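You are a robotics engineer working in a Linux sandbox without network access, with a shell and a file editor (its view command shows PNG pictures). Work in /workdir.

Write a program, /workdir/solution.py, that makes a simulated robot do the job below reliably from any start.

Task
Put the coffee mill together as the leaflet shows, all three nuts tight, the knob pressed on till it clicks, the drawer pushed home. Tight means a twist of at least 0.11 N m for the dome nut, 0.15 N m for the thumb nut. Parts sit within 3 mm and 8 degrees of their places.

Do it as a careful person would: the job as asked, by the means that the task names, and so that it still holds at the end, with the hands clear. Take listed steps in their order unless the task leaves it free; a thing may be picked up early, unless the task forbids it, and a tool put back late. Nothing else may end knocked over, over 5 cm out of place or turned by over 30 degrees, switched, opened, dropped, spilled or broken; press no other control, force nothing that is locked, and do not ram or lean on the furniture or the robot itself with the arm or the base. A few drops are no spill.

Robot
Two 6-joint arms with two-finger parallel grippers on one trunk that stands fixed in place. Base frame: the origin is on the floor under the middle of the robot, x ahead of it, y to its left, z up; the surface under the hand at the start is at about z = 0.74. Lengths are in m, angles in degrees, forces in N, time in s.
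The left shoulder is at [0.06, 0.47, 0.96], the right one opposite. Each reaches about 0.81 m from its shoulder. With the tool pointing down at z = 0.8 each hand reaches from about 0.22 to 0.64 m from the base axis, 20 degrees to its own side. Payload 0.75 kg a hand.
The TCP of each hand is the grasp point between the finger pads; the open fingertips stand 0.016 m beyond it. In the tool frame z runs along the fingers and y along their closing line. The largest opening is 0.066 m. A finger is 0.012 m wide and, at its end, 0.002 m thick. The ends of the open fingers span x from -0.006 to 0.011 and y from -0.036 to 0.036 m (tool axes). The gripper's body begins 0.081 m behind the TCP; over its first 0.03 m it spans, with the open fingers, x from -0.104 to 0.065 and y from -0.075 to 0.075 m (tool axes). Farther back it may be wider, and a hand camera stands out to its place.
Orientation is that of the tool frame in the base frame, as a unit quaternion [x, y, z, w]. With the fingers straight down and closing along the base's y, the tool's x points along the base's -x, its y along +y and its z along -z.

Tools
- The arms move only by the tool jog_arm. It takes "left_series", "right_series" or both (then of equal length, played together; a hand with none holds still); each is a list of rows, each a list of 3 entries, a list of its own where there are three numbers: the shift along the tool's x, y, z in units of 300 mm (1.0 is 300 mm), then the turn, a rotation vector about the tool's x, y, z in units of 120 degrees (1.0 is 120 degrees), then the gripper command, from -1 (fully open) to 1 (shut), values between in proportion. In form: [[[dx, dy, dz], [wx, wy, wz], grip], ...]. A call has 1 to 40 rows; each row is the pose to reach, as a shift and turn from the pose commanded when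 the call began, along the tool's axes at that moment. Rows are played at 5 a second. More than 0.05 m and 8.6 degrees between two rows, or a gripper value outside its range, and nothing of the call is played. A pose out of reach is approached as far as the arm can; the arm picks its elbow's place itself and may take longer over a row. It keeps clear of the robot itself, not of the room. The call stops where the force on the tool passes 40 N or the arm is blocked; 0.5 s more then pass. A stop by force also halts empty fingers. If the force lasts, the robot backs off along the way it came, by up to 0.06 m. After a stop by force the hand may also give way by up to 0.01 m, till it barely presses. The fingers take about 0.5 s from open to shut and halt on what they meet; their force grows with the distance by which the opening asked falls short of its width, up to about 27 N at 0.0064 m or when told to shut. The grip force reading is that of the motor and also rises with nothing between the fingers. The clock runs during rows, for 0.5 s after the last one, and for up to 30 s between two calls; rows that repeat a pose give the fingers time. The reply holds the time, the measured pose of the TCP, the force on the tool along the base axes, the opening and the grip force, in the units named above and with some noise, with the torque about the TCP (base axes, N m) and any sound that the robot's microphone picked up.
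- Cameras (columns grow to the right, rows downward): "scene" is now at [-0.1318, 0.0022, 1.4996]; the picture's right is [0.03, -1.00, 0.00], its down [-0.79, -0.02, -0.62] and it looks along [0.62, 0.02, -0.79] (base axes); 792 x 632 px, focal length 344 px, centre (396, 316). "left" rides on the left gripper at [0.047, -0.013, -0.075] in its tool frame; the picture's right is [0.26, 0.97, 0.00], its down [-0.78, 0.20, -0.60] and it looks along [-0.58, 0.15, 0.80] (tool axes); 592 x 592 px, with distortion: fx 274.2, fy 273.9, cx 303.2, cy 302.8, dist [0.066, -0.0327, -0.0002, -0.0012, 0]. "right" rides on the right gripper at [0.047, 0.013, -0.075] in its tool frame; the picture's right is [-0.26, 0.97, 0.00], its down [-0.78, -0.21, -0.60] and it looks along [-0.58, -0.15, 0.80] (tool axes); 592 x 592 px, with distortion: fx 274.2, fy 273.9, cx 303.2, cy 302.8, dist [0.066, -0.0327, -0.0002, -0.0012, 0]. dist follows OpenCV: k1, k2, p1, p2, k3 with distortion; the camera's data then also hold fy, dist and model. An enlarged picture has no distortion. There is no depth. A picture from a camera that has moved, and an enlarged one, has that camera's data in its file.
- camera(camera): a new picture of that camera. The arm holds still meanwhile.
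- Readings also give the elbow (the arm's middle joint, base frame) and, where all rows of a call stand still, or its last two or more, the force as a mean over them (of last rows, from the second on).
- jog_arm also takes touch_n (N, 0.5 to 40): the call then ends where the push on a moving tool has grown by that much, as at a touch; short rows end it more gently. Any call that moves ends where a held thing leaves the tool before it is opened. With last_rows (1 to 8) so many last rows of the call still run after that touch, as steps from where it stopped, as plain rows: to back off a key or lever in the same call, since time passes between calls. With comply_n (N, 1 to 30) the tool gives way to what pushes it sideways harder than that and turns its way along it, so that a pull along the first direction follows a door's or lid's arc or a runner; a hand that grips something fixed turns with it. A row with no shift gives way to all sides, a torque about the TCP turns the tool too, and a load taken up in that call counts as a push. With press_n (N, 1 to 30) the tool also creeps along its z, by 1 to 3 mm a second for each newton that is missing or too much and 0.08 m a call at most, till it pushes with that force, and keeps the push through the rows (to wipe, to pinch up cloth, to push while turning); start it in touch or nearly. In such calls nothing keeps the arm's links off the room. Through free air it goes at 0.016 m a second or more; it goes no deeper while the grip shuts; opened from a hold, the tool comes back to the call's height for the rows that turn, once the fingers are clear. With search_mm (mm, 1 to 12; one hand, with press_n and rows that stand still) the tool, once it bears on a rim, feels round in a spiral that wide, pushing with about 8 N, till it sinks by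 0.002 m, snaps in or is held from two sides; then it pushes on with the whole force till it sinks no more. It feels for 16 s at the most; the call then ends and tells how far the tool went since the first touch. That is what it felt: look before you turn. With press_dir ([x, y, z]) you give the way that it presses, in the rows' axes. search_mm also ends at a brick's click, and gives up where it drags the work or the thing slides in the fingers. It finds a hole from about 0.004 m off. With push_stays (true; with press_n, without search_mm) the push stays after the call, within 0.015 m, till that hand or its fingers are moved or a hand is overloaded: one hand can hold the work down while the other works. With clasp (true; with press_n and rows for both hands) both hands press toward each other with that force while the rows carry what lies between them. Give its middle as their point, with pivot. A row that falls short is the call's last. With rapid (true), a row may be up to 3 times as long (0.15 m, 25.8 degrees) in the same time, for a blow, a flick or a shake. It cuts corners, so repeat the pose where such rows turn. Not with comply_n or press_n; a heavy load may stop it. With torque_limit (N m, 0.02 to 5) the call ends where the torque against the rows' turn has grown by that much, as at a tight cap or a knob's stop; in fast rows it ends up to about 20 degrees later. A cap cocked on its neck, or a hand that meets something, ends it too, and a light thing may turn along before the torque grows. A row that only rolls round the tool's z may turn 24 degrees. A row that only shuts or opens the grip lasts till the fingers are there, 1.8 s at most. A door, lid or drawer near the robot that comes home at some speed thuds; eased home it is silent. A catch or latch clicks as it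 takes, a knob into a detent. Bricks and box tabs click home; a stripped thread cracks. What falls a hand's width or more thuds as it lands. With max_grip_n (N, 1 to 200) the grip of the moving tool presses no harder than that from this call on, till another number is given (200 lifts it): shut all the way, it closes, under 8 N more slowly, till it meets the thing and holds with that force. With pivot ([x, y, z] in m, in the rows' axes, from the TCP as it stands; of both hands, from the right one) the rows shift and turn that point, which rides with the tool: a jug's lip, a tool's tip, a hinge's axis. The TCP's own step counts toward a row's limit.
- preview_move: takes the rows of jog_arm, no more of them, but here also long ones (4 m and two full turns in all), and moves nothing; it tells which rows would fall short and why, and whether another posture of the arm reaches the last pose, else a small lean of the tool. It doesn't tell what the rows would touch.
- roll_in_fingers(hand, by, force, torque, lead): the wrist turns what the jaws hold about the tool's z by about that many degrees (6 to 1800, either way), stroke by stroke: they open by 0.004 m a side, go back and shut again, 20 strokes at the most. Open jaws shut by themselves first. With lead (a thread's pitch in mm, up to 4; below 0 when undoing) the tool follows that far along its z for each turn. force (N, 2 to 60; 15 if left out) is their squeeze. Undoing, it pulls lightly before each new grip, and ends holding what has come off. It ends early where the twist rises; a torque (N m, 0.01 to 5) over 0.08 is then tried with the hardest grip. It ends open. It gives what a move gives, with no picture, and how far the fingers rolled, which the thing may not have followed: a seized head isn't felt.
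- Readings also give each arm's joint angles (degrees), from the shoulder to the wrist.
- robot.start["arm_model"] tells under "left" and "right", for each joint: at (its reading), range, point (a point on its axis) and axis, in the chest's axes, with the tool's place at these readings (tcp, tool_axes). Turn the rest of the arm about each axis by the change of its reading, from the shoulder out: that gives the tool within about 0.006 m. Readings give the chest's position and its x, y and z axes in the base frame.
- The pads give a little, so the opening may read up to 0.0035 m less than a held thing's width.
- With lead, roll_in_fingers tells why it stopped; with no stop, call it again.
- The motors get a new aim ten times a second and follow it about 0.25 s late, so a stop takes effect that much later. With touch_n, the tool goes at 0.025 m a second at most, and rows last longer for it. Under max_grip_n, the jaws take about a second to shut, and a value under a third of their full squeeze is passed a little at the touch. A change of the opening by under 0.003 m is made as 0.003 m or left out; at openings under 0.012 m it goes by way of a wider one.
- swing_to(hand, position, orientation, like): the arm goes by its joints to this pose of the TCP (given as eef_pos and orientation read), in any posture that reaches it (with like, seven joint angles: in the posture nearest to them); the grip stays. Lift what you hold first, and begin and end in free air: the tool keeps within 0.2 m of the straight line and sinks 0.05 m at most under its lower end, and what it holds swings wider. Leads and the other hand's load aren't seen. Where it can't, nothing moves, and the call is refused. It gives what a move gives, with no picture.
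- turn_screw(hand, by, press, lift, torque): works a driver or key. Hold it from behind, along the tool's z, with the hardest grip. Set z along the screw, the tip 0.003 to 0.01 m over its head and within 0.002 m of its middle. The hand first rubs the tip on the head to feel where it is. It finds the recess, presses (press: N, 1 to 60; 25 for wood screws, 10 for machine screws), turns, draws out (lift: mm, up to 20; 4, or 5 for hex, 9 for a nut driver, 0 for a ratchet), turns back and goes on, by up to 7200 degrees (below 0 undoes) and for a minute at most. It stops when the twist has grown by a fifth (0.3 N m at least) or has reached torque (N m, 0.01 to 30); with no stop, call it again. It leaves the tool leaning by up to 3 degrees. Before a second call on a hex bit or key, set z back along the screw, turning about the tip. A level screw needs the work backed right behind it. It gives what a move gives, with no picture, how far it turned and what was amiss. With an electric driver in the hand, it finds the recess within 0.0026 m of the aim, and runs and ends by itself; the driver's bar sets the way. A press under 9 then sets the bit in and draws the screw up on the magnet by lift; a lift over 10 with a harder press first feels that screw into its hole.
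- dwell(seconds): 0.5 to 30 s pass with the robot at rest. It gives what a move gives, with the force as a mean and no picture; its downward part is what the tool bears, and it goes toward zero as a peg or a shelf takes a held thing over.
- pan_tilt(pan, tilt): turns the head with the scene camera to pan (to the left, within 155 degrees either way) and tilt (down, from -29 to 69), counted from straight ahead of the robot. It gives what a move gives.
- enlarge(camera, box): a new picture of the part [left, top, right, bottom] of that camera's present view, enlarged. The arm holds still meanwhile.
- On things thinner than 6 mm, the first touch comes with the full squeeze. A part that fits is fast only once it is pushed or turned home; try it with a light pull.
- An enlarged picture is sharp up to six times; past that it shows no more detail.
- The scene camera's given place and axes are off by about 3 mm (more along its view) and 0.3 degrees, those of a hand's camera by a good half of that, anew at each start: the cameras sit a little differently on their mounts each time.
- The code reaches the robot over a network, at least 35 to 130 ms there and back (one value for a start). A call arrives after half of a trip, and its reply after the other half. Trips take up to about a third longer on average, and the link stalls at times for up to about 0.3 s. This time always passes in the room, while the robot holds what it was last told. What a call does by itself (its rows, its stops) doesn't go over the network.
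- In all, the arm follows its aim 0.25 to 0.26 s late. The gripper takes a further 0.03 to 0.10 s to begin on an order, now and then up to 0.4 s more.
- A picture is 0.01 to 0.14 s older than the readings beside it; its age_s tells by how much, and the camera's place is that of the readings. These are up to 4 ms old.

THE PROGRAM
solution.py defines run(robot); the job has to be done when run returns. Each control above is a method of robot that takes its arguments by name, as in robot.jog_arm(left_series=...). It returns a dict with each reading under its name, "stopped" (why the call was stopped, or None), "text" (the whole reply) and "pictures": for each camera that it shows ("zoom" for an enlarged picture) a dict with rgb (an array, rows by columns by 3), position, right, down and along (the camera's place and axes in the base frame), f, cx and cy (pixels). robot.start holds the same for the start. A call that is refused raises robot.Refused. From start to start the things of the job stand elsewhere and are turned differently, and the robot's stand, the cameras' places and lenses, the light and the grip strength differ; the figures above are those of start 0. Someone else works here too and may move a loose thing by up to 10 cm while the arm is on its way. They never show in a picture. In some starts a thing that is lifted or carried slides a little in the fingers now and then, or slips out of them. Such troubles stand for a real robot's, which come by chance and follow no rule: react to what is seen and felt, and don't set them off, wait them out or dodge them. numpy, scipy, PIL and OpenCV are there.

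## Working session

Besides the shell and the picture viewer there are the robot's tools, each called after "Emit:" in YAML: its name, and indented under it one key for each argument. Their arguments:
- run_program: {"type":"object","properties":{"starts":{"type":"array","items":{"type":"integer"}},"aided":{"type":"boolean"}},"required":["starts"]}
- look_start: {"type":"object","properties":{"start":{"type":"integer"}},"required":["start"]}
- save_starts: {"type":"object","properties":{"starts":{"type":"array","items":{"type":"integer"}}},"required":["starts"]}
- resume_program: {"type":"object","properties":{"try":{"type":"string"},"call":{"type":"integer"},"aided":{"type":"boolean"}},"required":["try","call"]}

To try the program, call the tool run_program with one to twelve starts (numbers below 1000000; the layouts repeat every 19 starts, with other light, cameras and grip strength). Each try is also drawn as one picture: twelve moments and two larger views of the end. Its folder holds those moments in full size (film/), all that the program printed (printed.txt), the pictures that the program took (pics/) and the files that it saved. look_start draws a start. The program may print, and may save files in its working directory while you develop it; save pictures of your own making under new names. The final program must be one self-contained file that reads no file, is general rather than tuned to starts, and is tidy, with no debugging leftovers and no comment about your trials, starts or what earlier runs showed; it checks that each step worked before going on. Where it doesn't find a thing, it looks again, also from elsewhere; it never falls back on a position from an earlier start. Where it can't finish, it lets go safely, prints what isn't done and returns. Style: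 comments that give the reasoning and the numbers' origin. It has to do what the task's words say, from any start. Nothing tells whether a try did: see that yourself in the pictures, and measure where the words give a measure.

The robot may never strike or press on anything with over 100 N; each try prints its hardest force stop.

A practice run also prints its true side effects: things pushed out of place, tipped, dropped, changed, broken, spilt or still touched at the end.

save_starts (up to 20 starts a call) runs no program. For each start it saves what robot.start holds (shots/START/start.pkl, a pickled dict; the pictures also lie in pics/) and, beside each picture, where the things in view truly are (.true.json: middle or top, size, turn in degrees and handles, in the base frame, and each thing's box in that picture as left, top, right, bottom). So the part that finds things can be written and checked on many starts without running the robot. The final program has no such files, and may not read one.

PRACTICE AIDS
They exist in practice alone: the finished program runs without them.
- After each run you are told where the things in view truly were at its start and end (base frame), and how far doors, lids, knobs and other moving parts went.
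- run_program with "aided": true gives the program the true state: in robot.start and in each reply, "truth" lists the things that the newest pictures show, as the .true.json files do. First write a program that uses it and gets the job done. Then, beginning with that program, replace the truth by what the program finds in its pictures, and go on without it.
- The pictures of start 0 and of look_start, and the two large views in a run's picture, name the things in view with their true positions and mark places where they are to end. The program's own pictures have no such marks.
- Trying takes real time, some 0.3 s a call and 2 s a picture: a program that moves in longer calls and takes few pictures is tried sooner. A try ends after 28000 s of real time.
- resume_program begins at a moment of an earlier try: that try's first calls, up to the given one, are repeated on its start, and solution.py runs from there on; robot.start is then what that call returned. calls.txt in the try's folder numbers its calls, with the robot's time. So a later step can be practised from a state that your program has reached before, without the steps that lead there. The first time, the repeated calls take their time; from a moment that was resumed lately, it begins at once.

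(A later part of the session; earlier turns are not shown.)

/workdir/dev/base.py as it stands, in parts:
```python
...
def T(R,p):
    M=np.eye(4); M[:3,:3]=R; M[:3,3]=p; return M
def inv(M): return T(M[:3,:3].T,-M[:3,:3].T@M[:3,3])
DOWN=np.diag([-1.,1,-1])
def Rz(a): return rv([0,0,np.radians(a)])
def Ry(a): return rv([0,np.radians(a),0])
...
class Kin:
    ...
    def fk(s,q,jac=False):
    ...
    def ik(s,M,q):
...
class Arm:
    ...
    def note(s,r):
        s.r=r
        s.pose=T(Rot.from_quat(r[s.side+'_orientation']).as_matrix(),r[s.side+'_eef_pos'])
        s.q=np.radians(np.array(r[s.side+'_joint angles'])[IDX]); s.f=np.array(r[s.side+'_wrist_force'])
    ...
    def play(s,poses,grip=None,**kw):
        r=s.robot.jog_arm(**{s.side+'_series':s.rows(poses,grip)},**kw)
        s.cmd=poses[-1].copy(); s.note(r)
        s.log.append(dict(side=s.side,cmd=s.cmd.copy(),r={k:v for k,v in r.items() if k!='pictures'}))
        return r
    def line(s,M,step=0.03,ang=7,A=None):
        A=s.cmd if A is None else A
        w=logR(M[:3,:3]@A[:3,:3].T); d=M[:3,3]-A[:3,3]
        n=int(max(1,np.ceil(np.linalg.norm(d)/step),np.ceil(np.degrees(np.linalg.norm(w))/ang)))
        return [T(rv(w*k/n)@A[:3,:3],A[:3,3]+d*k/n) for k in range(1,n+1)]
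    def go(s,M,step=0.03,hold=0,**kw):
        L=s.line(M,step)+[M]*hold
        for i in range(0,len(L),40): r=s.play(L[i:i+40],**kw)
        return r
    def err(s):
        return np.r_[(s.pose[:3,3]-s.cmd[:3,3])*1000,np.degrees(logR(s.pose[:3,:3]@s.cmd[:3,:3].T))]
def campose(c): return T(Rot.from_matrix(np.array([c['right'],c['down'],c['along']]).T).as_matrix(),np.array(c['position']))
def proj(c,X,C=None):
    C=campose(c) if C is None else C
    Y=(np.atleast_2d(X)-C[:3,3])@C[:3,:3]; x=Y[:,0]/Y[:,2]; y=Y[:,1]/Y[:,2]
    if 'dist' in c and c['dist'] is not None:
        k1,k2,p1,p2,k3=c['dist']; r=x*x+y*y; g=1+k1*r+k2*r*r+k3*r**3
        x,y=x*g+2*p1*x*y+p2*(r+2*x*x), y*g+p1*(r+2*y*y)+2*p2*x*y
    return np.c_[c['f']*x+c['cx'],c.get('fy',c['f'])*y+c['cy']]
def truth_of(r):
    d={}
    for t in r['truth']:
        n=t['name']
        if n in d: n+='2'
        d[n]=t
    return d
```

Emit:
run_program:
  starts: [0]
  aided: true

```text
start 0: the program ran to its end; ended at 126 s after 124 calls; force stops 0; side effects: none; picture: runs/003_start0/film.png
truly, at the start (base frame, m): mill case middle [0.414, 0.022, 0.786], turned -87.0 degrees; cone burr middle [0.498, 0.165, 0.796], turned 35.0 degrees; ring burr middle [0.309, 0.328, 0.751], turned 58.0 degrees; bean hopper middle [0.627, -0.275, 0.759], turned -20.0 degrees; shaft bush middle [0.598, 0.236, 0.749], turned 125.0 degrees; burr spring middle [0.45, 0.328, 0.748], turned -17.0 degrees; thrust collar middle [0.415, -0.384, 0.744], turned -62.0 degrees; mill crank middle [0.352, -0.258, 0.752], turned -51.0 degrees; grounds drawer middle [0.344, 0.219, 0.76], turned -8.0 degrees; thumb nut middle [0.413, 0.407, 0.751], turned 20.0 degrees; dome nut middle [0.357, -0.137, 0.748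], turned 158.0 degrees; crank knob middle [0.459, -0.146, 0.753], turned -41.0 degrees; parts block middle [0.5, 0.39, 0.752], turned -90.0 degrees
truly, at the end (base frame, m): mill case middle [0.414, 0.022, 0.786], turned -87.0 degrees; cone burr middle [0.498, 0.165, 0.796], turned 35.0 degrees; ring burr middle [0.309, 0.328, 0.751], turned 58.0 degrees; bean hopper middle [0.627, -0.275, 0.759], turned -20.0 degrees; shaft bush middle [0.598, 0.236, 0.749], turned 125.0 degrees; burr spring middle [0.45, 0.328, 0.748], turned -17.0 degrees; thrust collar middle [0.415, -0.384, 0.744], turned -62.0 degrees; mill crank middle [0.352, -0.258, 0.752], turned -51.0 degrees; grounds drawer middle [0.344, 0.219, 0.76], turned -8.0 degrees; thumb nut middle [0.413, 0.407, 0.751], turned 20.0 degrees; thumb nut middle [0.526, -0.028, 0.751], turned 21.0 degrees; dome nut middle [0.357, -0.137, 0.748], turned 158.0 degrees; crank knob middle [0.459, -0.146, 0.753], turned -41.0 degrees
ring burr top [0.3197 0.3365 0.8459] [ 3.3 -2.5  7.  -0.9 -0.6  0.1] None
ring burr obl [0.1815 0.4152 0.8239] [ 0.8 -0.8 91.3 -1.  -0.7  0.1] None
thumb nut top [0.4205 0.4185 0.8339] [ 2.5  0.3 91.2 -0.9 -0.8 -0.4] None
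thumb nut obl [0.272  0.445  0.8194] [ 2.4 -1.4 93.2 -0.9 -0.9  0.2] None
burr spring top [0.4595 0.338  0.8279] [ 4.2 -0.1 93.2 -0.9 -0.6  0. ] None
burr spring obl [0.3196 0.3889 0.8153] [ 1.1 -2.6 94.2 -0.8 -0.8  0. ] None
shaft bush top [0.608  0.2454 0.8319] [-55.1  31.1  92.   -5.2 -11.8   0.9] None
shaft bush obl [0.4696 0.3056 0.8174] [-46.8  22.2  65.1  -5.5 -12.5   0.6] None
cone burr top [0.5087 0.173  0.9239] [-70.1  33.3  77.4  -5.3 -12.4   1.2] None
cone burr obl [0.3598 0.2766 0.8814] [-56.5  24.2  39.2  -5.7 -12.6   0.8] None
grounds drawer top [0.3555 0.2257 0.8879] [-60.6  25.   46.4  -5.8 -12.7   0.8] None
grounds drawer obl [0.2196 0.3458 0.8454] [-64.4  21.8  82.   -5.1 -11.5   1.2] None
mill case top [0.426  0.0272 0.9458] [-80.2  43.8 101.7  -6.3 -13.1   1.1] None
mill case obl [0.3001 0.1866 0.8835] [-65.7  30.3  61.9  -6.3 -13.    1.2] None
mill crank top [ 0.3628 -0.2657  0.8692] [ 0.7  2.9  5.8  0.6 -0.3 -0.1] None
mill crank obl [ 0.2219 -0.368   0.8332] [ 1.6  3.9 24.4  0.7 -0.7  0.2] None
thrust collar top [ 0.4228 -0.3951  0.8322] [ 0.8  1.5 24.7  0.8 -0.4 -0. ] None
thrust collar obl [ 0.2727 -0.4314  0.8142] [ 3.4  3.4 25.8  0.7 -0.5  0.3] None
bean hopper top [ 0.6341 -0.2859  0.9121] [-69.  -28.7  15.5   3.1  -8.7  -1.4] None
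bean hopper obl [ 0.4464 -0.3504  0.8538] [-60.6 -21.6   6.    3.1  -9.8  -1.5] None
crank knob top [ 0.4707 -0.1527  0.8422] [-54.6 -23.3  19.5   3.2  -9.9  -1.5] None
crank knob obl [ 0.3504 -0.2504  0.8236] [-52.7 -16.6  -2.8   3.6  -9.8  -1.5] None
dome nut top [ 0.3698 -0.1416  0.8322] [-53.1 -17.2   4.4   3.3  -9.9  -1.2] None
dome nut obl [ 0.2688 -0.2548  0.8167] [-55.  -16.3  31.5   3.7 -10.4  -1.4] None
```

```bash
cd /workdir; ls runs runs/*3_start0
```

```text
runs:
002_start0
003_start0

runs/003_start0:
calls.txt
e1.pkl
film
film.png
pics
printed.txt
solution.py
```

```bash
cd /workdir && cat > /tmp/t5.py <<'EOF'
import sys; sys.path.insert(0,'/workdir/dev')
from base import *
from PIL import Image, ImageDraw
log,pics=pickle.load(open('runs/003_start0/e1.pkl','rb'))
seen=set()
for i,l in enumerate(log):
    t=[x for x in l['r']['text'].split('\n') if not any(x.startswith(k) for k in ['t:','left_','right_','chest','head','left joints allow','right joints allow'])]
    if t: print(i,t,[k for k in l['r'] if not k.startswith(('left_','right_'))])
Z=[p for p in pics if p['tag'].endswith('_z')]
print(len(Z))
for k in range(2):
    W=Image.new('RGB',(1600,1200))
    for i,p in enumerate(Z[k*12:(k+1)*12]):
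        im=Image.fromarray(p['c']['rgb']).resize((400,400)); ImageDraw.Draw(im).text((3,3),p['tag'],fill=(255,0,255)); W.paste(im,((i%4)*400,(i//4)*400))
    W.save(f'dev/m{k}.png')
EOF
python3 /tmp/t5.py
```

```text
5 ["left hand out of reach, approached as far as the arm can: row 1 (row 1: the arm would meet the robot's body; short by 0.008 m and 0.0 degrees)"] ['stopped', 'text', 't', 'left hand out of reach, approached as far as the arm can', "left joints allow a turn about the tool's z of", 'chest position', 'chest axes', 'head pan, tilt', 'truth']
19 ['left hand out of reach, approached as far as the arm can: row 9 (row 9: joint 5 at its end (1 is at the shoulder); short by 0.024 m and 4.0 degrees)'] ['stopped', 'text', 't', 'left hand out of reach, approached as far as the arm can', "left joints allow a turn about the tool's z of", 'chest position', 'chest axes', 'head pan, tilt', 'truth']
34 ["left hand out of reach, approached as far as the arm can: row 8 (row 8: the arm would meet the robot's body; short by 0.005 m and 1.0 degrees)"] ['stopped', 'text', 't', 'left hand out of reach, approached as far as the arm can', "left joints allow a turn about the tool's z of", 'chest position', 'chest axes', 'head pan, tilt', 'truth']
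35 ["left hand out of reach, approached as far as the arm can: row 1 (row 1: the arm would meet the robot's body; short by 0.021 m and 0.0 degrees)"] ['stopped', 'text', 't', 'left hand out of reach, approached as far as the arm can', "left joints allow a turn about the tool's z of", 'chest position', 'chest axes', 'head pan, tilt', 'truth']
36 ["left hand out of reach, approached as far as the arm can: row 2 (row 2: the arm would meet the robot's body; short by 0.013 m and 0.0 degrees)"] ['stopped', 'text', 't', 'left hand out of reach, approached as far as the arm can', "left joints allow a turn about the tool's z of", 'chest position', 'chest axes', 'head pan, tilt', 'truth']
37 ['left hand out of reach, approached as far as the arm can: row 13 (row 13: joint 5 at its end (1 is at the shoulder); short by 0.012 m and 2.0 degrees)'] ['stopped', 'text', 't', 'left hand out of reach, approached as far as the arm can', "left joints allow a turn about the tool's z of", 'chest position', 'chest axes', 'head pan, tilt', 'truth']
49 ["right hand out of reach, approached as far as the arm can: row 4 (row 4: the arm would meet the robot's body; short by 0.02 m and 0.0 degrees)"] ['stopped', 'text', 't', 'right hand out of reach, approached as far as the arm can', "right joints allow a turn about the tool's z of", 'chest position', 'chest axes', 'head pan, tilt', 'truth']
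57 ['right hand out of reach, approached as far as the arm can: row 11 (row 11: the arm is stretched; short by 0.02 m and 2.0 degrees)'] ['stopped', 'text', 't', 'right hand out of reach, approached as far as the arm can', "right joints allow a turn about the tool's z of", 'chest position', 'chest axes', 'head pan, tilt', 'truth']
61 ["right hand out of reach, approached as far as the arm can: row 3 (row 3: the arm can't take that pose from this posture; short by 0.015 m and 0.0 degrees)"] ['stopped', 'text', 't', 'right hand out of reach, approached as far as the arm can', "right joints allow a turn about the tool's z of", 'chest position', 'chest axes', 'head pan, tilt', 'truth']
73 ["right hand out of reach, approached as far as the arm can: row 3 (row 3: the arm would meet the robot's body; short by 0.022 m and 0.0 degrees)"] ['stopped', 'text', 't', 'right hand out of reach, approached as far as the arm can', "right joints allow a turn about the tool's z of", 'chest position', 'chest axes', 'head pan, tilt', 'truth']
74 ['the right upper arm leant on something, up to 36 N', 'hardest press of base, trunk or arm so far: 34 N'] ['stopped', 'text', 't', "right joints allow a turn about the tool's z of", 'the right upper arm leant on something, up to 36 N', 'chest position', 'chest axes', 'head pan, tilt', 'hardest press of base, trunk or arm so far', 'truth']
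75 ['the right upper arm leant on something, up to 64 N', 'hardest press of base, trunk or arm so far: 63 N', 'stops so far: 1', 'stopped in row 3 (right hand): the arm was blocked (upper arm on something outside); the commanded pose is now the measured one'] ['stopped', 'text', 't', "right joints allow a turn about the tool's z of", 'the right upper arm leant on something, up to 64 N', 'chest position', 'chest axes', 'head pan, tilt', 'hardest press of base, trunk or arm so far', 'stops so far', 'stopped in row 3 (right hand)', 'truth']
24
```

View /workdir/dev/m0.png

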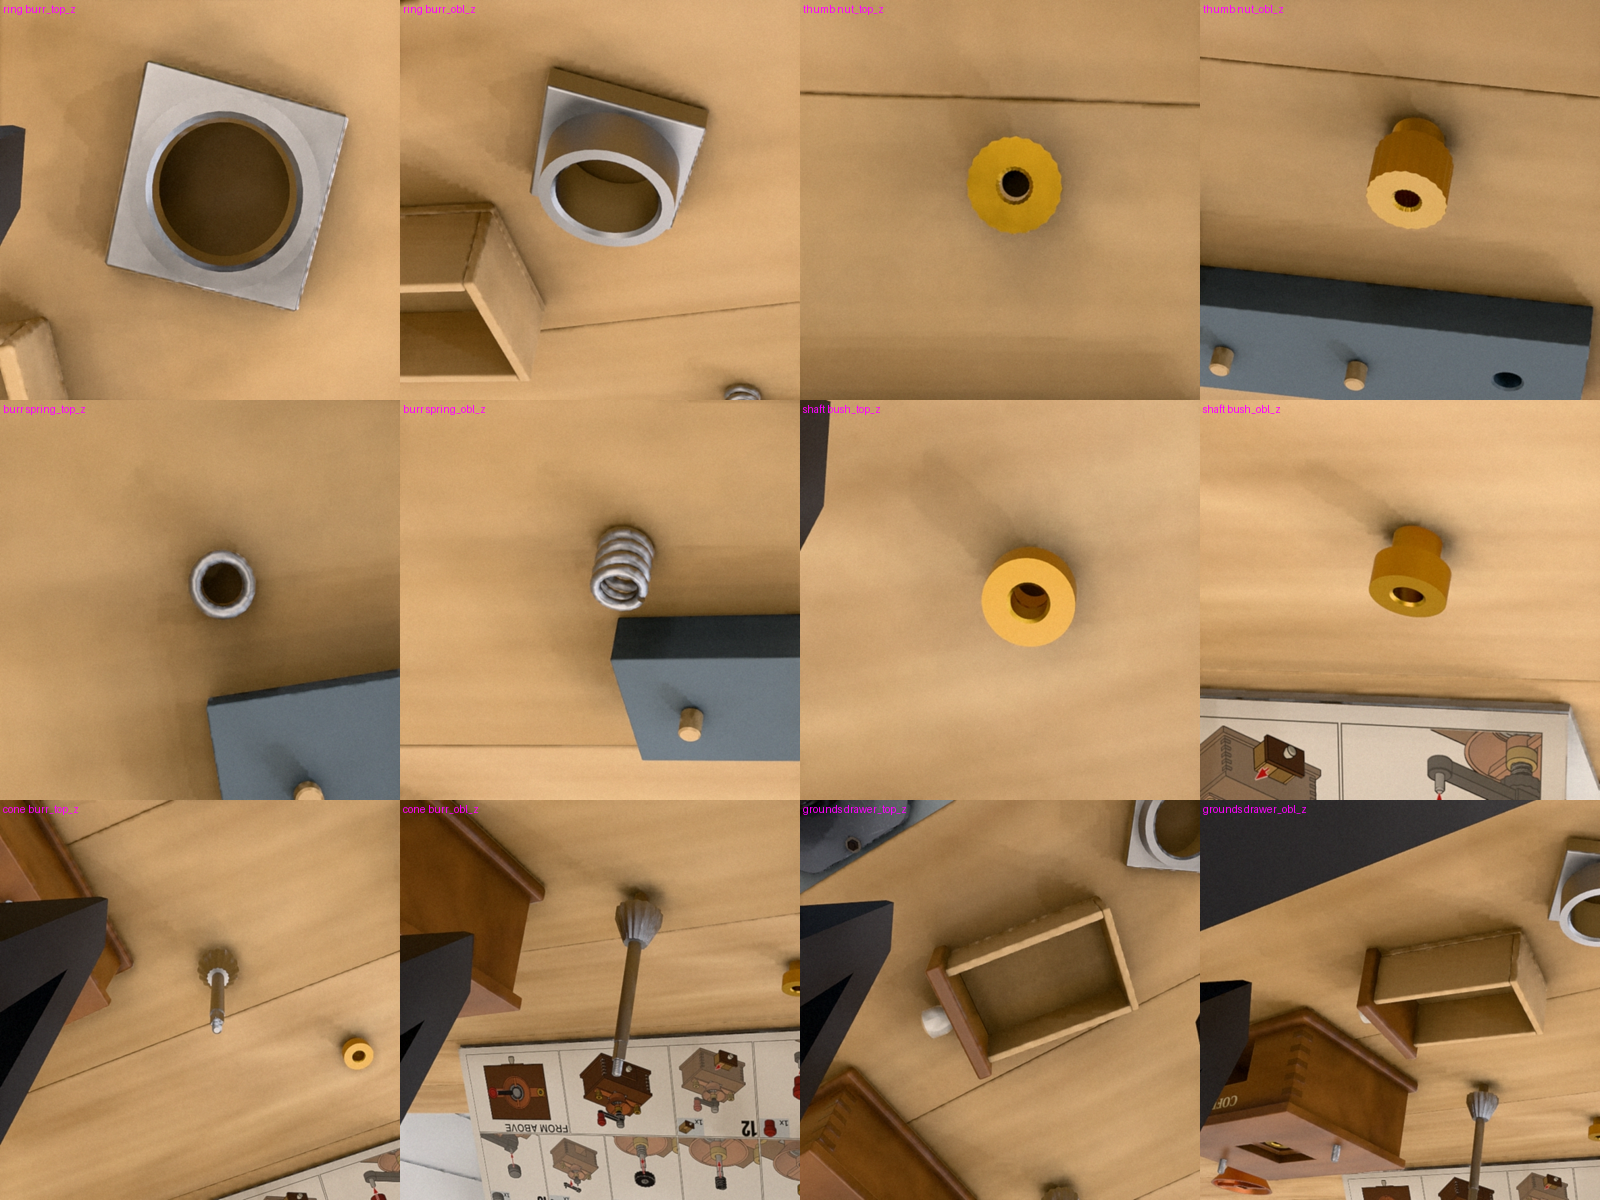

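View /workdir/dev/m1.png

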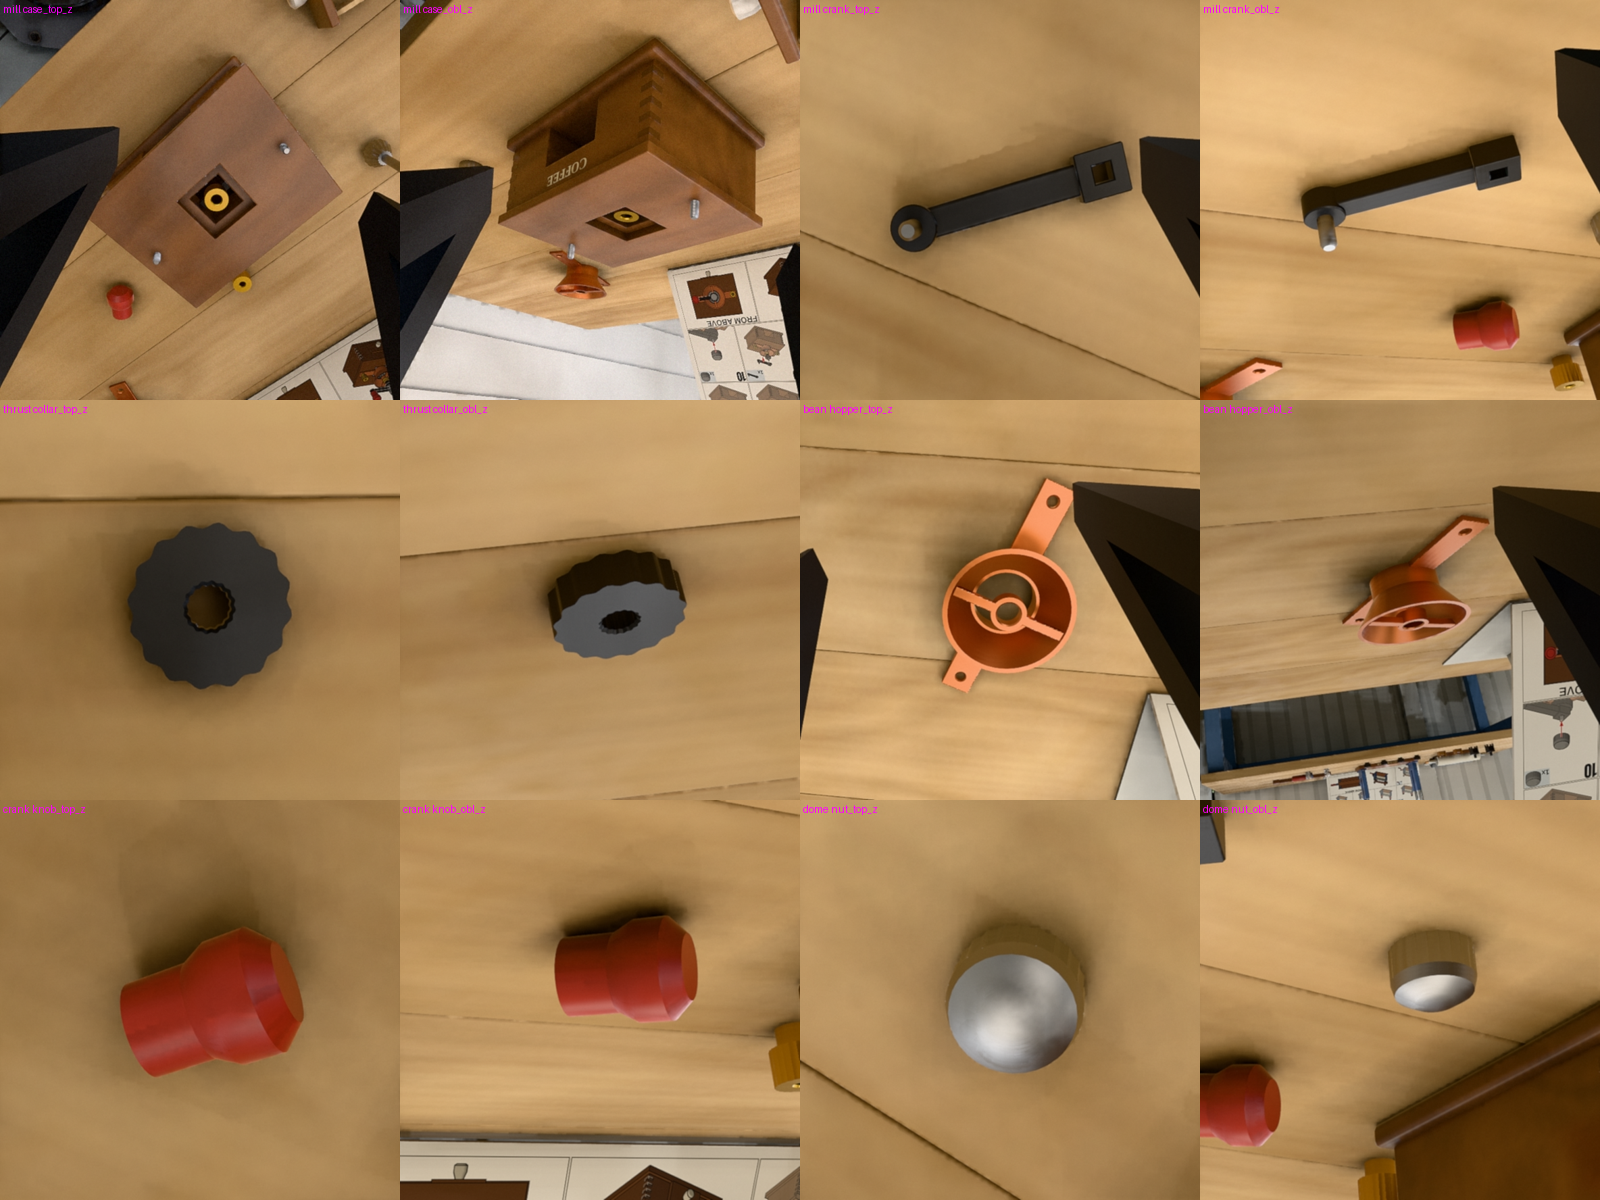

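```bash
cd /workdir && cat > /tmp/t6.py <<'EOF'
import sys; sys.path.insert(0,'/workdir/dev')
from base import *
log,pics=pickle.load(open('runs/003_start0/e1.pkl','rb'))
for i in [72,73,74,75]:
    r=log[i]['r']; print(i,r['right_eef_pos'],r['right_joint angles'],r['right_elbow'],r['stopped'])
print(log[19]['r']['text'])
EOF
python3 /tmp/t6.py; ls runs/003_start0/film; python3 -c "
from PIL import Image
print(Image.open('/workdir/runs/003_start0/film/00_0s.png').size)"
```

```text
72 [0.2006, -0.2776, 0.9063] [66.5, -32.2, 0.0, 157.3, -32.8, 28.9, 44.1] [0.0162, -0.57, 1.2461] None
73 [0.2138, -0.2711, 0.8482] [62.8, -14.6, 0.0, 162.3, -91.7, 13.4, 102.6] [0.052, -0.4861, 1.2648] None
74 [0.183, -0.2851, 1.0129] [74.4, -45.0, 0.0, 141.3, -23.6, 59.7, 35.3] [0.0141, -0.6339, 1.214] None
75 [0.1734, -0.3004, 1.0077] [73.7, -44.9, 0.0, 140.3, -19.6, 65.7, 34.3] [0.0121, -0.633, 1.2151] stopped in row 3 (right hand): the arm was blocked (upper arm on something outside); the commanded pose is now the measured one
t: 33.5
left_eef_pos: [0.5322, 0.2847, 1.0115]
left_orientation: [0.194, 0.974, 0.02, -0.113]
left_wrist_force: [2.5, -1.0, 1.2]
left_torque: [0.07, 0.34, 0.01]
left_finger_gap: 0.0659
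left_finger_force: 0.1
left_joint angles: [21.4, 52.3, 0.0, 16.3, 0.0, 124.7, -1.2]
left_elbow: [0.315, 0.3701, 1.096]
left hand out of reach, approached as far as the arm can: row 9 (row 9: joint 5 at its end (1 is at the shoulder); short by 0.024 m and 4.0 degrees)
right_eef_pos: [0.3088, -0.1747, 1.0941]
right_orientation: [0.001, 1.0, -0.003, -0.005]
right_wrist_force: [-0.2, 0.4, -0.8]
right_torque: [0.02, -0.03, -0.02]
right_finger_gap: 0.0659
right_finger_force: 0.0
right_joint angles: [49.7, 6.2, 0.0, 75.8, 0.3, 98.7, 49.8]
right_elbow: [0.119, -0.4, 1.252]
left joints allow a turn about the tool's z of: [170.0, -170.0]
chest position: [-0.0, -0.0, 0.9599]
chest axes: [[1.0, 0.0, 0.0], [0.0, 1.0, 0.0], [0.0, 0.0, 1.0]]
head pan, tilt: [1.7, 51.9]
00_0s.png
01_12s.png
02_23s.png
03_34s.png
04_44s.png
05_55s.png
06_68s.png
07_81s.png
08_91s.png
09_103s.png
10_116s.png
11_126s.png
(640, 400)
```

View /workdir/runs/003_start0/film.png

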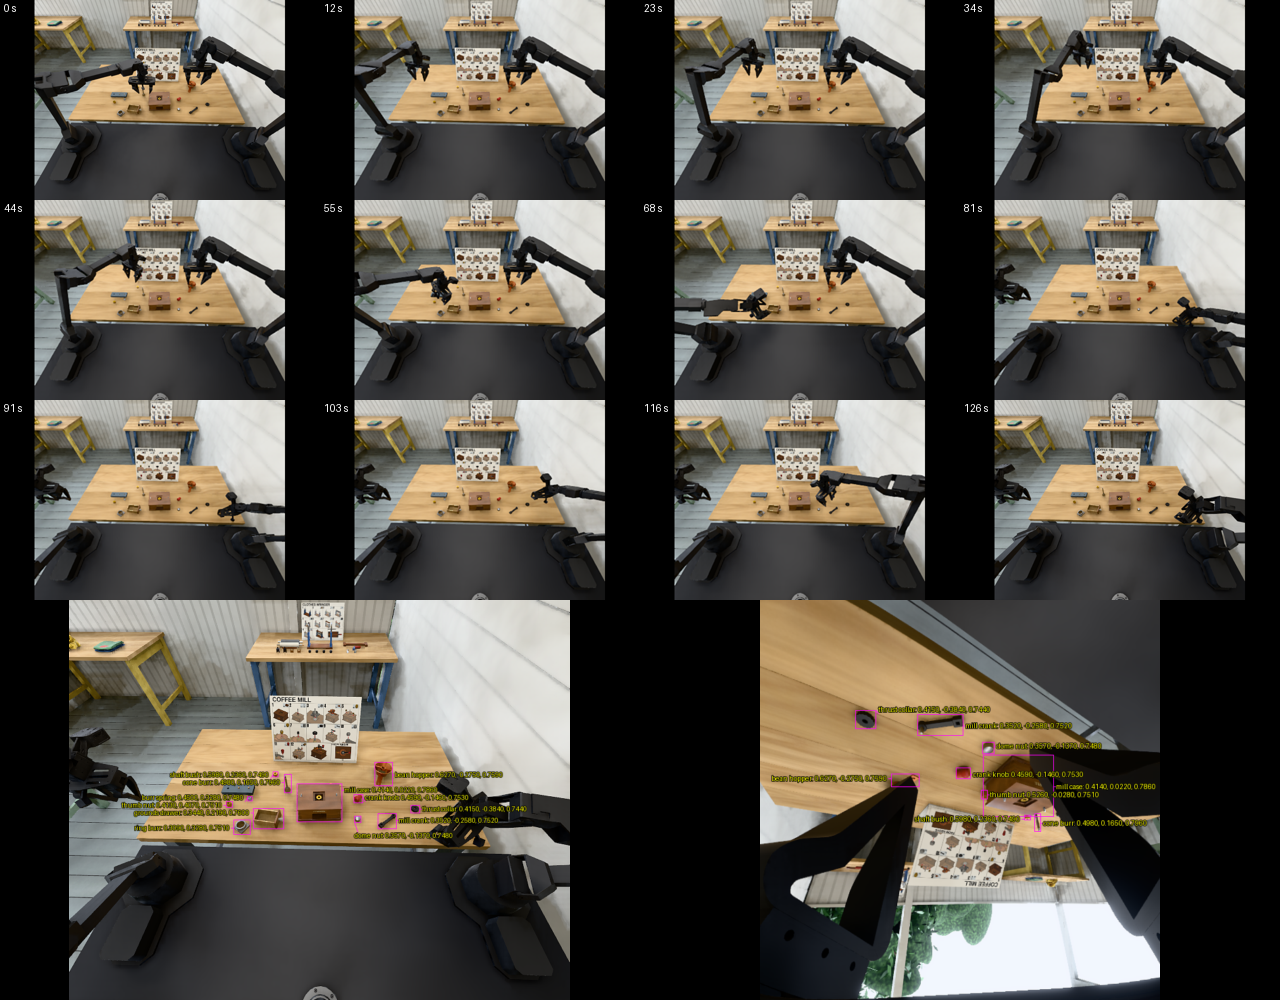

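```bash
cd /workdir && cat > dev/e2.py <<'EOF'
def run(robot):
    log=[]
    rng=np.random.default_rng(0)
    a=Arm(robot,'left',log)
    def rep(tag):
        qc=a.kin.ik(a.cmd,a.q); qm=a.kin.ik(a.pose,a.q)
        _,J=a.kin.fk(qm,True); tau=J.T@np.r_[a.f,a.r['left_torque']]
        print(tag,'err',a.err().round(1),'dq',np.degrees(qc-qm).round(2),'tau',tau.round(2),'F',a.f)
    C=T(Rz(-45)@DOWN,[0.42,0.08,0.95])
    a.go(C); rep('arrive')
    for i in range(3):
        r=robot.dwell(seconds=2); a.note(r); rep('dwell')
    for ax in range(3):
        for sg in [1,-1]:
            M=C.copy(); M[ax,3]+=sg*0.04; a.go(M); rep(f'out{ax}{sg}'); a.go(C,step=0.01); rep('  back')
    # small steps
    for k in range(8):
        M=a.cmd.copy(); M[2,3]+=0.002; a.go(M); rep('up2')
    for k in range(8):
        M=a.cmd.copy(); M[2,3]-=0.003; a.go(M); rep('dn3')
    # per joint sweeps
    for j in range(6):
        q=a.kin.ik(C,a.q)
        for sg in [1,-1]:
            L=[]
            for k in range(1,5):
                q2=q.copy(); q2[j]+=sg*np.radians(k*1.0); L.append(a.kin.fk(q2))
            a.play(L); rep(f'j{j} {sg}')
        a.go(C)
    # decaying dither
    q=a.kin.ik(C,a.q)
    for trial in range(3):
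        M=C.copy(); M[:3,3]+=rng.normal(size=3)*0.02; a.go(M)
        L=a.line(C); n=12
        for k in range(n):
            L+=[a.kin.fk(q+np.radians(np.array([1,1.3,1.3,2,2,2]))*(1-k/n)*(-1)**(k))]*(1+trial%2)
        L.append(C); a.play(L); rep('dither')
    pickle.dump(log,open('e2.pkl','wb'))
EOF
cat dev/base.py dev/e2.py > solution.py
```

```text
(no output)
```

Emit:
run_program:
  starts: [0]

```text
start 0: the program crashed; ended at 60 s after 52 calls; force stops 0; side effects: none; picture: runs/004_start0/film.png
truly, at the start (base frame, m): mill case middle [0.414, 0.022, 0.786], turned -87.0 degrees; cone burr middle [0.498, 0.165, 0.796], turned 35.0 degrees; ring burr middle [0.309, 0.328, 0.751], turned 58.0 degrees; bean hopper middle [0.627, -0.275, 0.759], turned -20.0 degrees; shaft bush middle [0.598, 0.236, 0.749], turned 125.0 degrees; burr spring middle [0.45, 0.328, 0.748], turned -17.0 degrees; thrust collar middle [0.415, -0.384, 0.744], turned -62.0 degrees; mill crank middle [0.352, -0.258, 0.752], turned -51.0 degrees; grounds drawer middle [0.344, 0.219, 0.76], turned -8.0 degrees; thumb nut middle [0.413, 0.407, 0.751], turned 20.0 degrees; dome nut middle [0.357, -0.137, 0.748], turned 158.0 degrees; crank knob middle [0.459, -0.146, 0.753], turned -41.0 degrees; parts block middle [0.5, 0.39, 0.752], turned -90.0 degrees
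truly, at the end (base frame, m): mill case middle [0.414, 0.022, 0.786], turned -87.0 degrees; cone burr middle [0.498, 0.165, 0.796], turned 35.0 degrees; ring burr middle [0.309, 0.328, 0.751], turned 58.0 degrees; bean hopper middle [0.627, -0.275, 0.759], turned -20.0 degrees; shaft bush middle [0.598, 0.236, 0.749], turned 125.0 degrees; burr spring middle [0.45, 0.328, 0.748], turned -17.0 degrees; thrust collar middle [0.415, -0.384, 0.744], turned -62.0 degrees; mill crank middle [0.352, -0.258, 0.752], turned -51.0 degrees; grounds drawer middle [0.344, 0.219, 0.76], turned -8.0 degrees; thumb nut middle [0.413, 0.407, 0.751], turned 20.0 degrees; dome nut middle [0.357, -0.137, 0.748], turned 158.0 degrees; crank knob middle [0.459, -0.146, 0.753], turned -41.0 degrees; coffee mill leaflet middle [0.791, 0.051, 0.873], turned -91.0 degrees; parts block middle [0.5, 0.39, 0.752], turned -90.0 degrees
47 -0.04] F [ 16.1 -18.1   3.4]
j0 1 err [  0.1   2.7 -15.2   1.2   1.    0.1] dq [ 0.19 -1.13 -0.91 -0.    0.51  0.11] tau [-0.22  2.31  1.59 -0.03  0.27 -0.  ] F [-0.6  1.4 -4.3]
j0 -1 err [ -1.3   0.7 -14.3   1.1   1.2  -0.2] dq [-0.02 -1.32 -0.41 -0.05  0.13  0.2 ] tau [-0.11  1.81  1.04  0.03  0.05 -0.  ] F [ 0.1  0.2 -3.3]
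j1 1 err [ 1.3  0.6  6.9 -0.5 -0.5  0.1] dq [ 0.15  0.75 -0.01  0.01 -0.02  0.07] tau [-0.37 -1.17  0.42 -0.17  1.26 -0.03] F [-2.4  3.7  3.2]
j1 -1 err [  0.1  -0.  -16.8   1.4   1.1   0.1] dq [-0.05 -1.66 -0.28  0.14  0.15 -0.13] tau [ 0.35 -0.8  -5.3   0.15 -4.52 -0.04] F [ 16.  -18.2   2.6]
j2 1 err [ 2.5 -2.   8.2 -0.8 -0.9  0.1] dq [ 0.01  0.45  0.82  0.09 -0.09 -0.07] tau [ 0.3  -3.39 -2.92  0.1  -0.82  0.  ] F [ 3.1 -4.2  6.6]
j2 -1 err [-0.5  0.7  1.1  0.3  0.2  0.1] dq [ 0.   -0.13  0.45  0.04 -0.68 -0.08] tau [-0.1   3.39  6.42  0.    4.57 -0.01] F [-15.7  17.3  -7.1]
j3 1 err [ 1.6  0.1  0.6  0.1 -0.3  0.2] dq [ 0.02 -0.1   0.3   0.3  -0.01 -0.14] tau [-0.   -0.93 -1.35 -0.01 -0.74 -0.02] F [ 2.9 -3.2  1.9]
j3 -1 err [-0.6 -0.6  0.9 -0.1  0.4 -0. ] dq [ 0.02 -0.18  0.51 -0.3  -0.52  0.09] tau [-0.06 -1.75 -1.4  -0.03 -0.24 -0.06] F [ 2.  -1.8  3.8]
j4 1 err [ 0.3 -0.5  0.9 -0.1  0.1  0. ] dq [ 0.01 -0.15  0.44 -0.08 -0.29 -0.02] tau [-0.06  2.12  5.   -0.04  3.51 -0.04] F [-13.1  14.5  -4.4]
j4 -1 err [-0.7  0.6  0.9  0.3  0.3 -0.1] dq [-0.   -0.18  0.52 -0.01 -0.8   0.07] tau [ 0.18  0.35  1.55  0.    1.52 -0.01] F [-4.2  4.1  0.1]
j5 1 err [ 0.5 -0.7 -0.3 -0.2  0.1 -0.5] dq [ 0.07 -0.14  0.19 -0.21  0.05  0.55] tau [ 0.17 -0.67 -0.56 -0.05 -0.32 -0.06] F [ 0.1 -0.4  0.8]
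j5 -1 err [ 0.   0.2 -2.  -0.   0.3  0.3] dq [ 0.09 -0.14 -0.13 -0.19  0.11 -0.24] tau [ 0.1  -0.49 -0.66  0.13 -0.37  0.05] F [ 1.1 -1.6  0.9]
Traceback (most recent call last):
  File "solution.py", line 122, in run
    L.append(C); a.play(L); rep('dither')
                 ~~~~~~^^^
  File "solution.py", line 56, in play
    r=s.robot.jog_arm(**{s.side+'_series':s.rows(poses,grip)},**kw)
Refused: row 3 steps farther than a row can; nothing moved
```

```bash
cd /workdir && head -34 runs/004_start0/printed.txt | sed 's/  */ /g'
```

```text
arrive err [-1.9 0.3 4.4 -0. -0.1 -0. ] dq [-0.15 0.55 -0.13 0.05 -0.31 -0.12] tau [0.42 3.01 6.84 0.17 4.82 0.04] F [-18. 18.3 -6. ]
dwell err [-0.9 0.1 4.6 -0.2 -0.2 -0. ] dq [-0.06 0.47 0.04 -0.01 -0.26 -0.03] tau [0.42 2.7 5.91 0.15 4.12 0.02] F [-15.5 15.6 -5.4]
dwell err [-0.5 0. 4.8 -0.2 -0.2 -0. ] dq [-0.04 0.38 0.25 -0.01 -0.37 -0.01] tau [0.44 1.49 4.41 0.19 3.35 0.06] F [-12.9 12.6 -3.1]
dwell err [-0.4 -0.3 4.7 -0.2 -0.2 -0. ] dq [-0.05 0.3 0.37 -0.01 -0.41 -0.02] tau [0.04 1.28 3.66 0.04 2.78 0.09] F [-10.2 10.7 -2.6]
out01 err [-0.2 -0.9 2.5 -0. -0.1 -0. ] dq [-0.1 -0.16 0.78 0.04 -0.51 -0.06] tau [0.3 4.09 7.11 0.11 5.87 0.02] F [-22.6 21.3 -7.5]
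 back err [ 1.3 0.2 -14.7 1.4 1.2 -0.1] dq [ 0.1 -2.12 0.96 0.06 -0.63 0.16] tau [-0.17 -2.35 -7.18 -0.05 -5.57 -0.02] F [ 20.5 -21.6 3.7]
out0-1 err [ 1.4 -0.5 -14.4 1.3 1.1 -0.2] dq [ 0.08 -2.09 0.77 0.01 -0.38 0.26] tau [ 0.22 -1.66 -6.43 0.07 -4.59 -0.02] F [ 15.3 -19.2 2.7]
 back err [-2.4 0.5 2.9 -0. -0.1 -0. ] dq [-0.17 0.67 -0.63 0.05 0.06 -0.15] tau [0.41 2.81 6.66 0.21 4.75 0.08] F [-17.7 17.9 -5.5]
out11 err [ 0.1 -1.2 -14.1 1.1 1.2 -0.1] dq [-0.08 -1.91 0.52 -0.02 -0.2 -0.01] tau [-0.16 -0.95 -6.24 -0.07 -4.76 0.03] F [ 18.2 -17.4 1.2]
 back err [ 0.5 2.4 2.2 -0. -0.1 -0. ] dq [ 0.2 0.51 -0.48 0.05 0.07 0.22] tau [-0.72 2.86 6.91 -0.28 4.92 -0.01] F [-17. 20.3 -5.7]
out1-1 err [ 0.4 2.7 3.3 -0. -0.1 -0. ] dq [ 0.19 0.8 -0.86 0.05 0.17 0.22] tau [-0.54 4.36 7.27 -0.19 5.94 -0.05] F [-19.2 24.4 -7.9]
 back err [ -0.2 0.1 -16.6 1.4 1.2 -0. ] dq [-0.03 -1.89 0.18 0.06 -0.08 -0. ] tau [ 0.8 -1.78 -6.75 0.3 -5.43 0.05] F [ 18.4 -22.3 2.5]
out21 err [ 0.2 1.7 -19.1 1.7 1.5 -0. ] dq [ 0.11 -1.73 -0.6 0.08 0.02 0.15] tau [0.54 3.97 2.68 0.22 0.32 0.05] F [-3.1 1.7 -8.1]
 back err [ 2.4 -0.1 -9.2 1. 0.8 -0. ] dq [ 0.17 -1.82 1.47 0.04 -0.93 0.19] tau [ 0.07 -2.68 -6.23 0.03 -4.49 0.02] F [ 16.4 -17.9 4.8]
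out2-1 err [2.1 0.4 0.4 0.2 0.3 0.1] dq [ 0.21 -0.58 1.11 -0.04 -0.9 0.14] tau [ 0.08 -1.69 -3.79 0.05 -2.48 0.03] F [ 9.2 -10.2 2.4]
 back err [ -0.7 2.7 -17.4 1.6 1.4 -0. ] dq [ 0.13 -1.64 -0.44 0.02 -0.07 0.16] tau [-0.62 3.98 3.14 -0.24 0.66 -0.02] F [-2.7 4.7 -7.9]
up2 err [ -1.3 2.4 -17.8 1.6 1.6 -0.1] dq [ 0.08 -1.67 -0.46 -0.03 -0.13 0.16] tau [-0.32 4.17 2.98 -0.12 0.38 -0.04] F [-2.3 3.5 -8.4]
up2 err [ -1. 2.1 -17.8 1.6 1.4 -0.1] dq [ 0.07 -1.67 -0.46 0.02 -0.03 0.14] tau [-0.24 4.57 3.61 -0.13 0.78 -0.05] F [-3.8 4.9 -9.1]
up2 err [ -0.6 1.7 -16.8 1.5 1.3 -0.2] dq [ 0.05 -1.69 -0.23 0.07 -0.13 0.23] tau [-0.17 4.12 3.42 -0.1 0.87 -0.07] F [-4. 5. -8.2]
up2 err [ -0.9 1.8 -18.2 1.6 1.4 -0.1] dq [ 0.05 -1.71 -0.46 0.02 0.01 0.13] tau [-0.5 4.19 3.4 -0.16 0.8 -0.01] F [-3.5 5.2 -8.4]
up2 err [ -0.2 1. -17.1 1.4 1.3 -0.2] dq [ 0.05 -1.73 -0.21 0.01 0.04 0.23] tau [-0.47 3.52 2.32 -0.21 0.13 -0.08] F [-1. 2.6 -7.2]
up2 err [ -0.7 1.5 -17.8 1.6 1.4 -0.1] dq [ 0.05 -1.77 -0.28 0.02 -0.11 0.12] tau [-0.19 4.04 3.23 -0.1 0.72 -0.03] F [-3.7 4.6 -8.2]
up2 err [ -0.9 1.5 -18.1 1.6 1.4 -0.1] dq [ 0.03 -1.71 -0.44 0.02 -0. 0.1 ] tau [-0.13 3.84 2.94 -0.02 0.56 -0.03] F [-3.1 3.8 -7.8]
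up2 err [ -0.6 1. -16.2 1.5 1.3 -0.1] dq [ 0. -1.74 -0.02 0.07 -0.29 0.07] tau [-0.22 4.26 3.42 -0.09 0.82 -0.06] F [-3.8 4.9 -8.6]
dn3 err [ -0.3 0.6 -12.8 1.4 1.2 -0.1] dq [-0. -1.63 0.44 0.06 -0.6 0.07] tau [-0.4 0.29 -2.15 -0.18 -2.13 -0.05] F [ 9.1 -8.6 -0.1]
dn3 err [ 0.7 0.1 -10.9 1.2 1. -0. ] dq [ 0.04 -1.68 0.9 0.05 -0.75 0.07] tau [-0.05 -2.15 -6.17 -0.06 -4.78 0. ] F [ 17.6 -18.9 4.2]
dn3 err [ 0.6 -0.2 -11. 1. 0.8 -0.2] dq [ 0.02 -1.49 0.53 0.04 -0.33 0.19] tau [ 0.09 -2.67 -6.3 0.04 -4.58 0.03] F [ 16.6 -18.3 5. ]
dn3 err [ 0.1 0.5 -11.7 1.1 0.9 -0.2] dq [ 0.01 -1.42 0.27 0.1 -0.29 0.18] tau [ 0.15 -2.19 -6.17 0.04 -4.65 -0.04] F [ 17. -18.7 4. ]
dn3 err [ 0.1 0.3 -10.8 1.1 0.9 -0.2] dq [-0.01 -1.46 0.52 0.1 -0.5 0.17] tau [-0.33 -1.99 -6.12 -0.14 -4.73 -0.01] F [ 17.7 -18.2 3.4]
dn3 err [ 0.3 0.4 -10.8 1. 0.8 -0.2] dq [ 0.04 -1.35 0.32 0.04 -0.26 0.21] tau [-0.04 -2.27 -6.17 -0.05 -4.56 0.02] F [ 16.8 -18.1 3.9]
dn3 err [ 0.1 0.6 -10.5 1. 0.8 -0.2] dq [ 0.04 -1.28 0.26 0.04 -0.26 0.21] tau [ 0.1 -2.36 -6.13 -0. -4.47 0. ] F [ 16.2 -17.8 3.9]
dn3 err [-0.2 0.8 -9.7 1. 0.8 -0.2] dq [ 0.03 -1.18 0.24 0.04 -0.34 0.2 ] tau [ 0.29 -2.12 -6.04 0.09 -4.47 -0.04] F [ 16.1 -18.1 3.4]
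j0 1 err [ 0.1 2.7 -15.2 1.2 1. 0.1] dq [ 0.19 -1.13 -0.91 -0. 0.51 0.11] tau [-0.22 2.31 1.59 -0.03 0.27 -0. ] F [-0.6 1.4 -4.3]
j0 -1 err [ -1.3 0.7 -14.3 1.1 1.2 -0.2] dq [-0.02 -1.32 -0.41 -0.05 0.13 0.2 ] tau [-0.11 1.81 1.04 0.03 0.05 -0. ] F [ 0.1 0.2 -3.3]
```

```bash
cd /workdir
cat > /tmp/t7.py <<'EOF'
import sys,json; sys.path.insert(0,'/workdir/dev')
from base import *
c=json.load(open('runs/002_start0/pics/005_zoom.json')); print(c)
C=campose(c)
def onz(u,z):
    d=C[:3,:3]@np.array([(u[0]-c['cx'])/c['f'],(u[1]-c['cy'])/c['f'],1]); return C[:3,3]+d*(z-C[2,3])/d[2]
for z in [0.818,0.82]:
    P=np.array([onz(u,z) for u in [(165,163),(506,157),(528,371),(155,378)]]); ctr=P.mean(0)
    print(z,ctr,[np.linalg.norm(P[i]-P[(i+1)%4]).round(4) for i in range(4)])
    Q=np.array([onz(u,z) for u in [(288,226), (387,224), (391,299), (289,301)]]); print(Q.mean(0),[np.linalg.norm(Q[i]-Q[(i+1)%4]).round(4) for i in range(4)])
    S=np.array([onz(u,0.833) for u in [(191,247),(485,241)]]); print(S.mean(0),np.linalg.norm(S[0]-S[1]))
    for zb in [0.795,0.80,0.805]: print(zb,onz((338.5,272),zb))
EOF
python3 /tmp/t7.py
cat > dev/e3.py <<'EOF'
def run(robot):
    log=[]; pics=[]
    tr=truth_of(robot.start)
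    arms={s:Arm(robot,s,log) for s in ['left','right']}
    def keep(r,k,tag,side): pics.append(dict(tag=tag,side=side,c=r['pictures'][k],r={k:v for k,v in r.items() if k!='pictures'}))
    def snap(side,tag,Xs=(),half=60):
        r=robot.camera(camera=side); c=r['pictures'][side]; keep(r,side,tag,side)
        for X,half in Xs:
            u=np.clip(proj(c,X)[0],half,591-half); b=[int(u[0]-half),int(u[1]-half),int(u[0]+half),int(u[1]+half)]
            keep(robot.enlarge(camera=side,box=b),'zoom',tag+'_z',side)
    def jgo(a,M):
        q0=a.kin.ik(a.cmd,a.q); q1=a.kin.ik(M,q0)
        print(np.degrees(q1).round(0))
        r=a.go(M); print([x for x in r['text'].split('\n') if 'reach' in x or 'lean' in x])
    a=arms['left']
    camT=inv(a.pose)@campose(robot.start['pictures']['left'])
    def view(X,dist,el,side='left',off=(-0.3,0,0.95),az=None):
        a=arms[side]; sg=1 if side=='left' else -1
        az=np.degrees(np.arctan2(X[1]-0.47*sg,X[0]-0.06)) if az is None else az
        off=np.array(off)/np.linalg.norm(off); t=np.degrees(np.arctan2(-off[0],off[2]))
        R=Rz(az)@Ry(-(90-el)+t)@DOWN
        p=np.array(X)-R@off*dist-R@camT[:3,3]
        up=a.cmd.copy(); up[2,3]=max(up[2,3],0.96); a.go(up)
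        a.go(T(R,[p[0],p[1],max(p[2],0.96)])); jgo(a,T(R,p))
    X=np.array([0.414,0.022,0.81])
    view(X,0.17,80); snap('left','case1',[(X,55)])
    view(X,0.2,55); snap('left','case2',[(X,50),(X+[0,0.07,0.01],50)])
    X=np.array([0.498,0.165,0.80])
    view(X,0.2,42); snap('left','cone',[(X,100),(X+[0,0,0.045],50),(X-[0,0,0.04],50)])
    up=a.cmd.copy(); up[2,3]=1.0; a.go(up)
    a.go(T(Rz(-50)@DOWN,[0.3,0.25,1.05]))
    # leaflet close-ups
    a.go(T(Rz(-35)@Ry(-40)@DOWN,[0.60,0.13,0.93]))
    r=robot.camera(camera='left'); keep(r,'left','leaf','left'); c=r['pictures']['left']
    for dy in [0.1,0,-0.1]:
        for dz in [0.05,-0.06]:
            u=np.clip(proj(c,np.array([0.791+dz*0.3,0.051+dy,0.86+dz]))[0],70,520)
            keep(robot.enlarge(camera='left',box=[int(u[0]-70),int(u[1]-70),int(u[0]+70),int(u[1]+70)]),'zoom','leaf_z','left')
    pickle.dump((log,pics),open('e.pkl','wb'))
EOF
cat dev/base.py dev/e3.py > solution.py
```

```text
{'position': [-0.1318, 0.0022, 1.4996], 'right': [0.0295, -0.9996, 0.0], 'down': [-0.7868, -0.0232, -0.6168], 'along': [0.6165, 0.0182, -0.7871], 'f': 1809.5, 'cx': 343.3, 'cy': 294.9, 'age_s': 0.075}
0.818 [0.4222 0.0208 0.818 ] [np.float64(0.1733), np.float64(0.134), np.float64(0.1726), np.float64(0.1339)]
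[0.4224 0.0208 0.818 ] [np.float64(0.0489), np.float64(0.047), np.float64(0.0487), np.float64(0.0469)]
[0.4212 0.021  0.833 ] 0.1407411241757266
0.795 [0.4345 0.0213 0.795 ]
0.8 [0.4305 0.0212 0.8   ]
0.805 [0.4265 0.021  0.805 ]
0.82 [0.4205 0.0208 0.82  ] [np.float64(0.1728), np.float64(0.1336), np.float64(0.1721), np.float64(0.1335)]
[0.4207 0.0207 0.82  ] [np.float64(0.0487), np.float64(0.0468), np.float64(0.0486), np.float64(0.0468)]
[0.4212 0.021  0.833 ] 0.1407411241757266
0.795 [0.4345 0.0213 0.795 ]
0.8 [0.4305 0.0212 0.8   ]
0.805 [0.4265 0.021  0.805 ]
```

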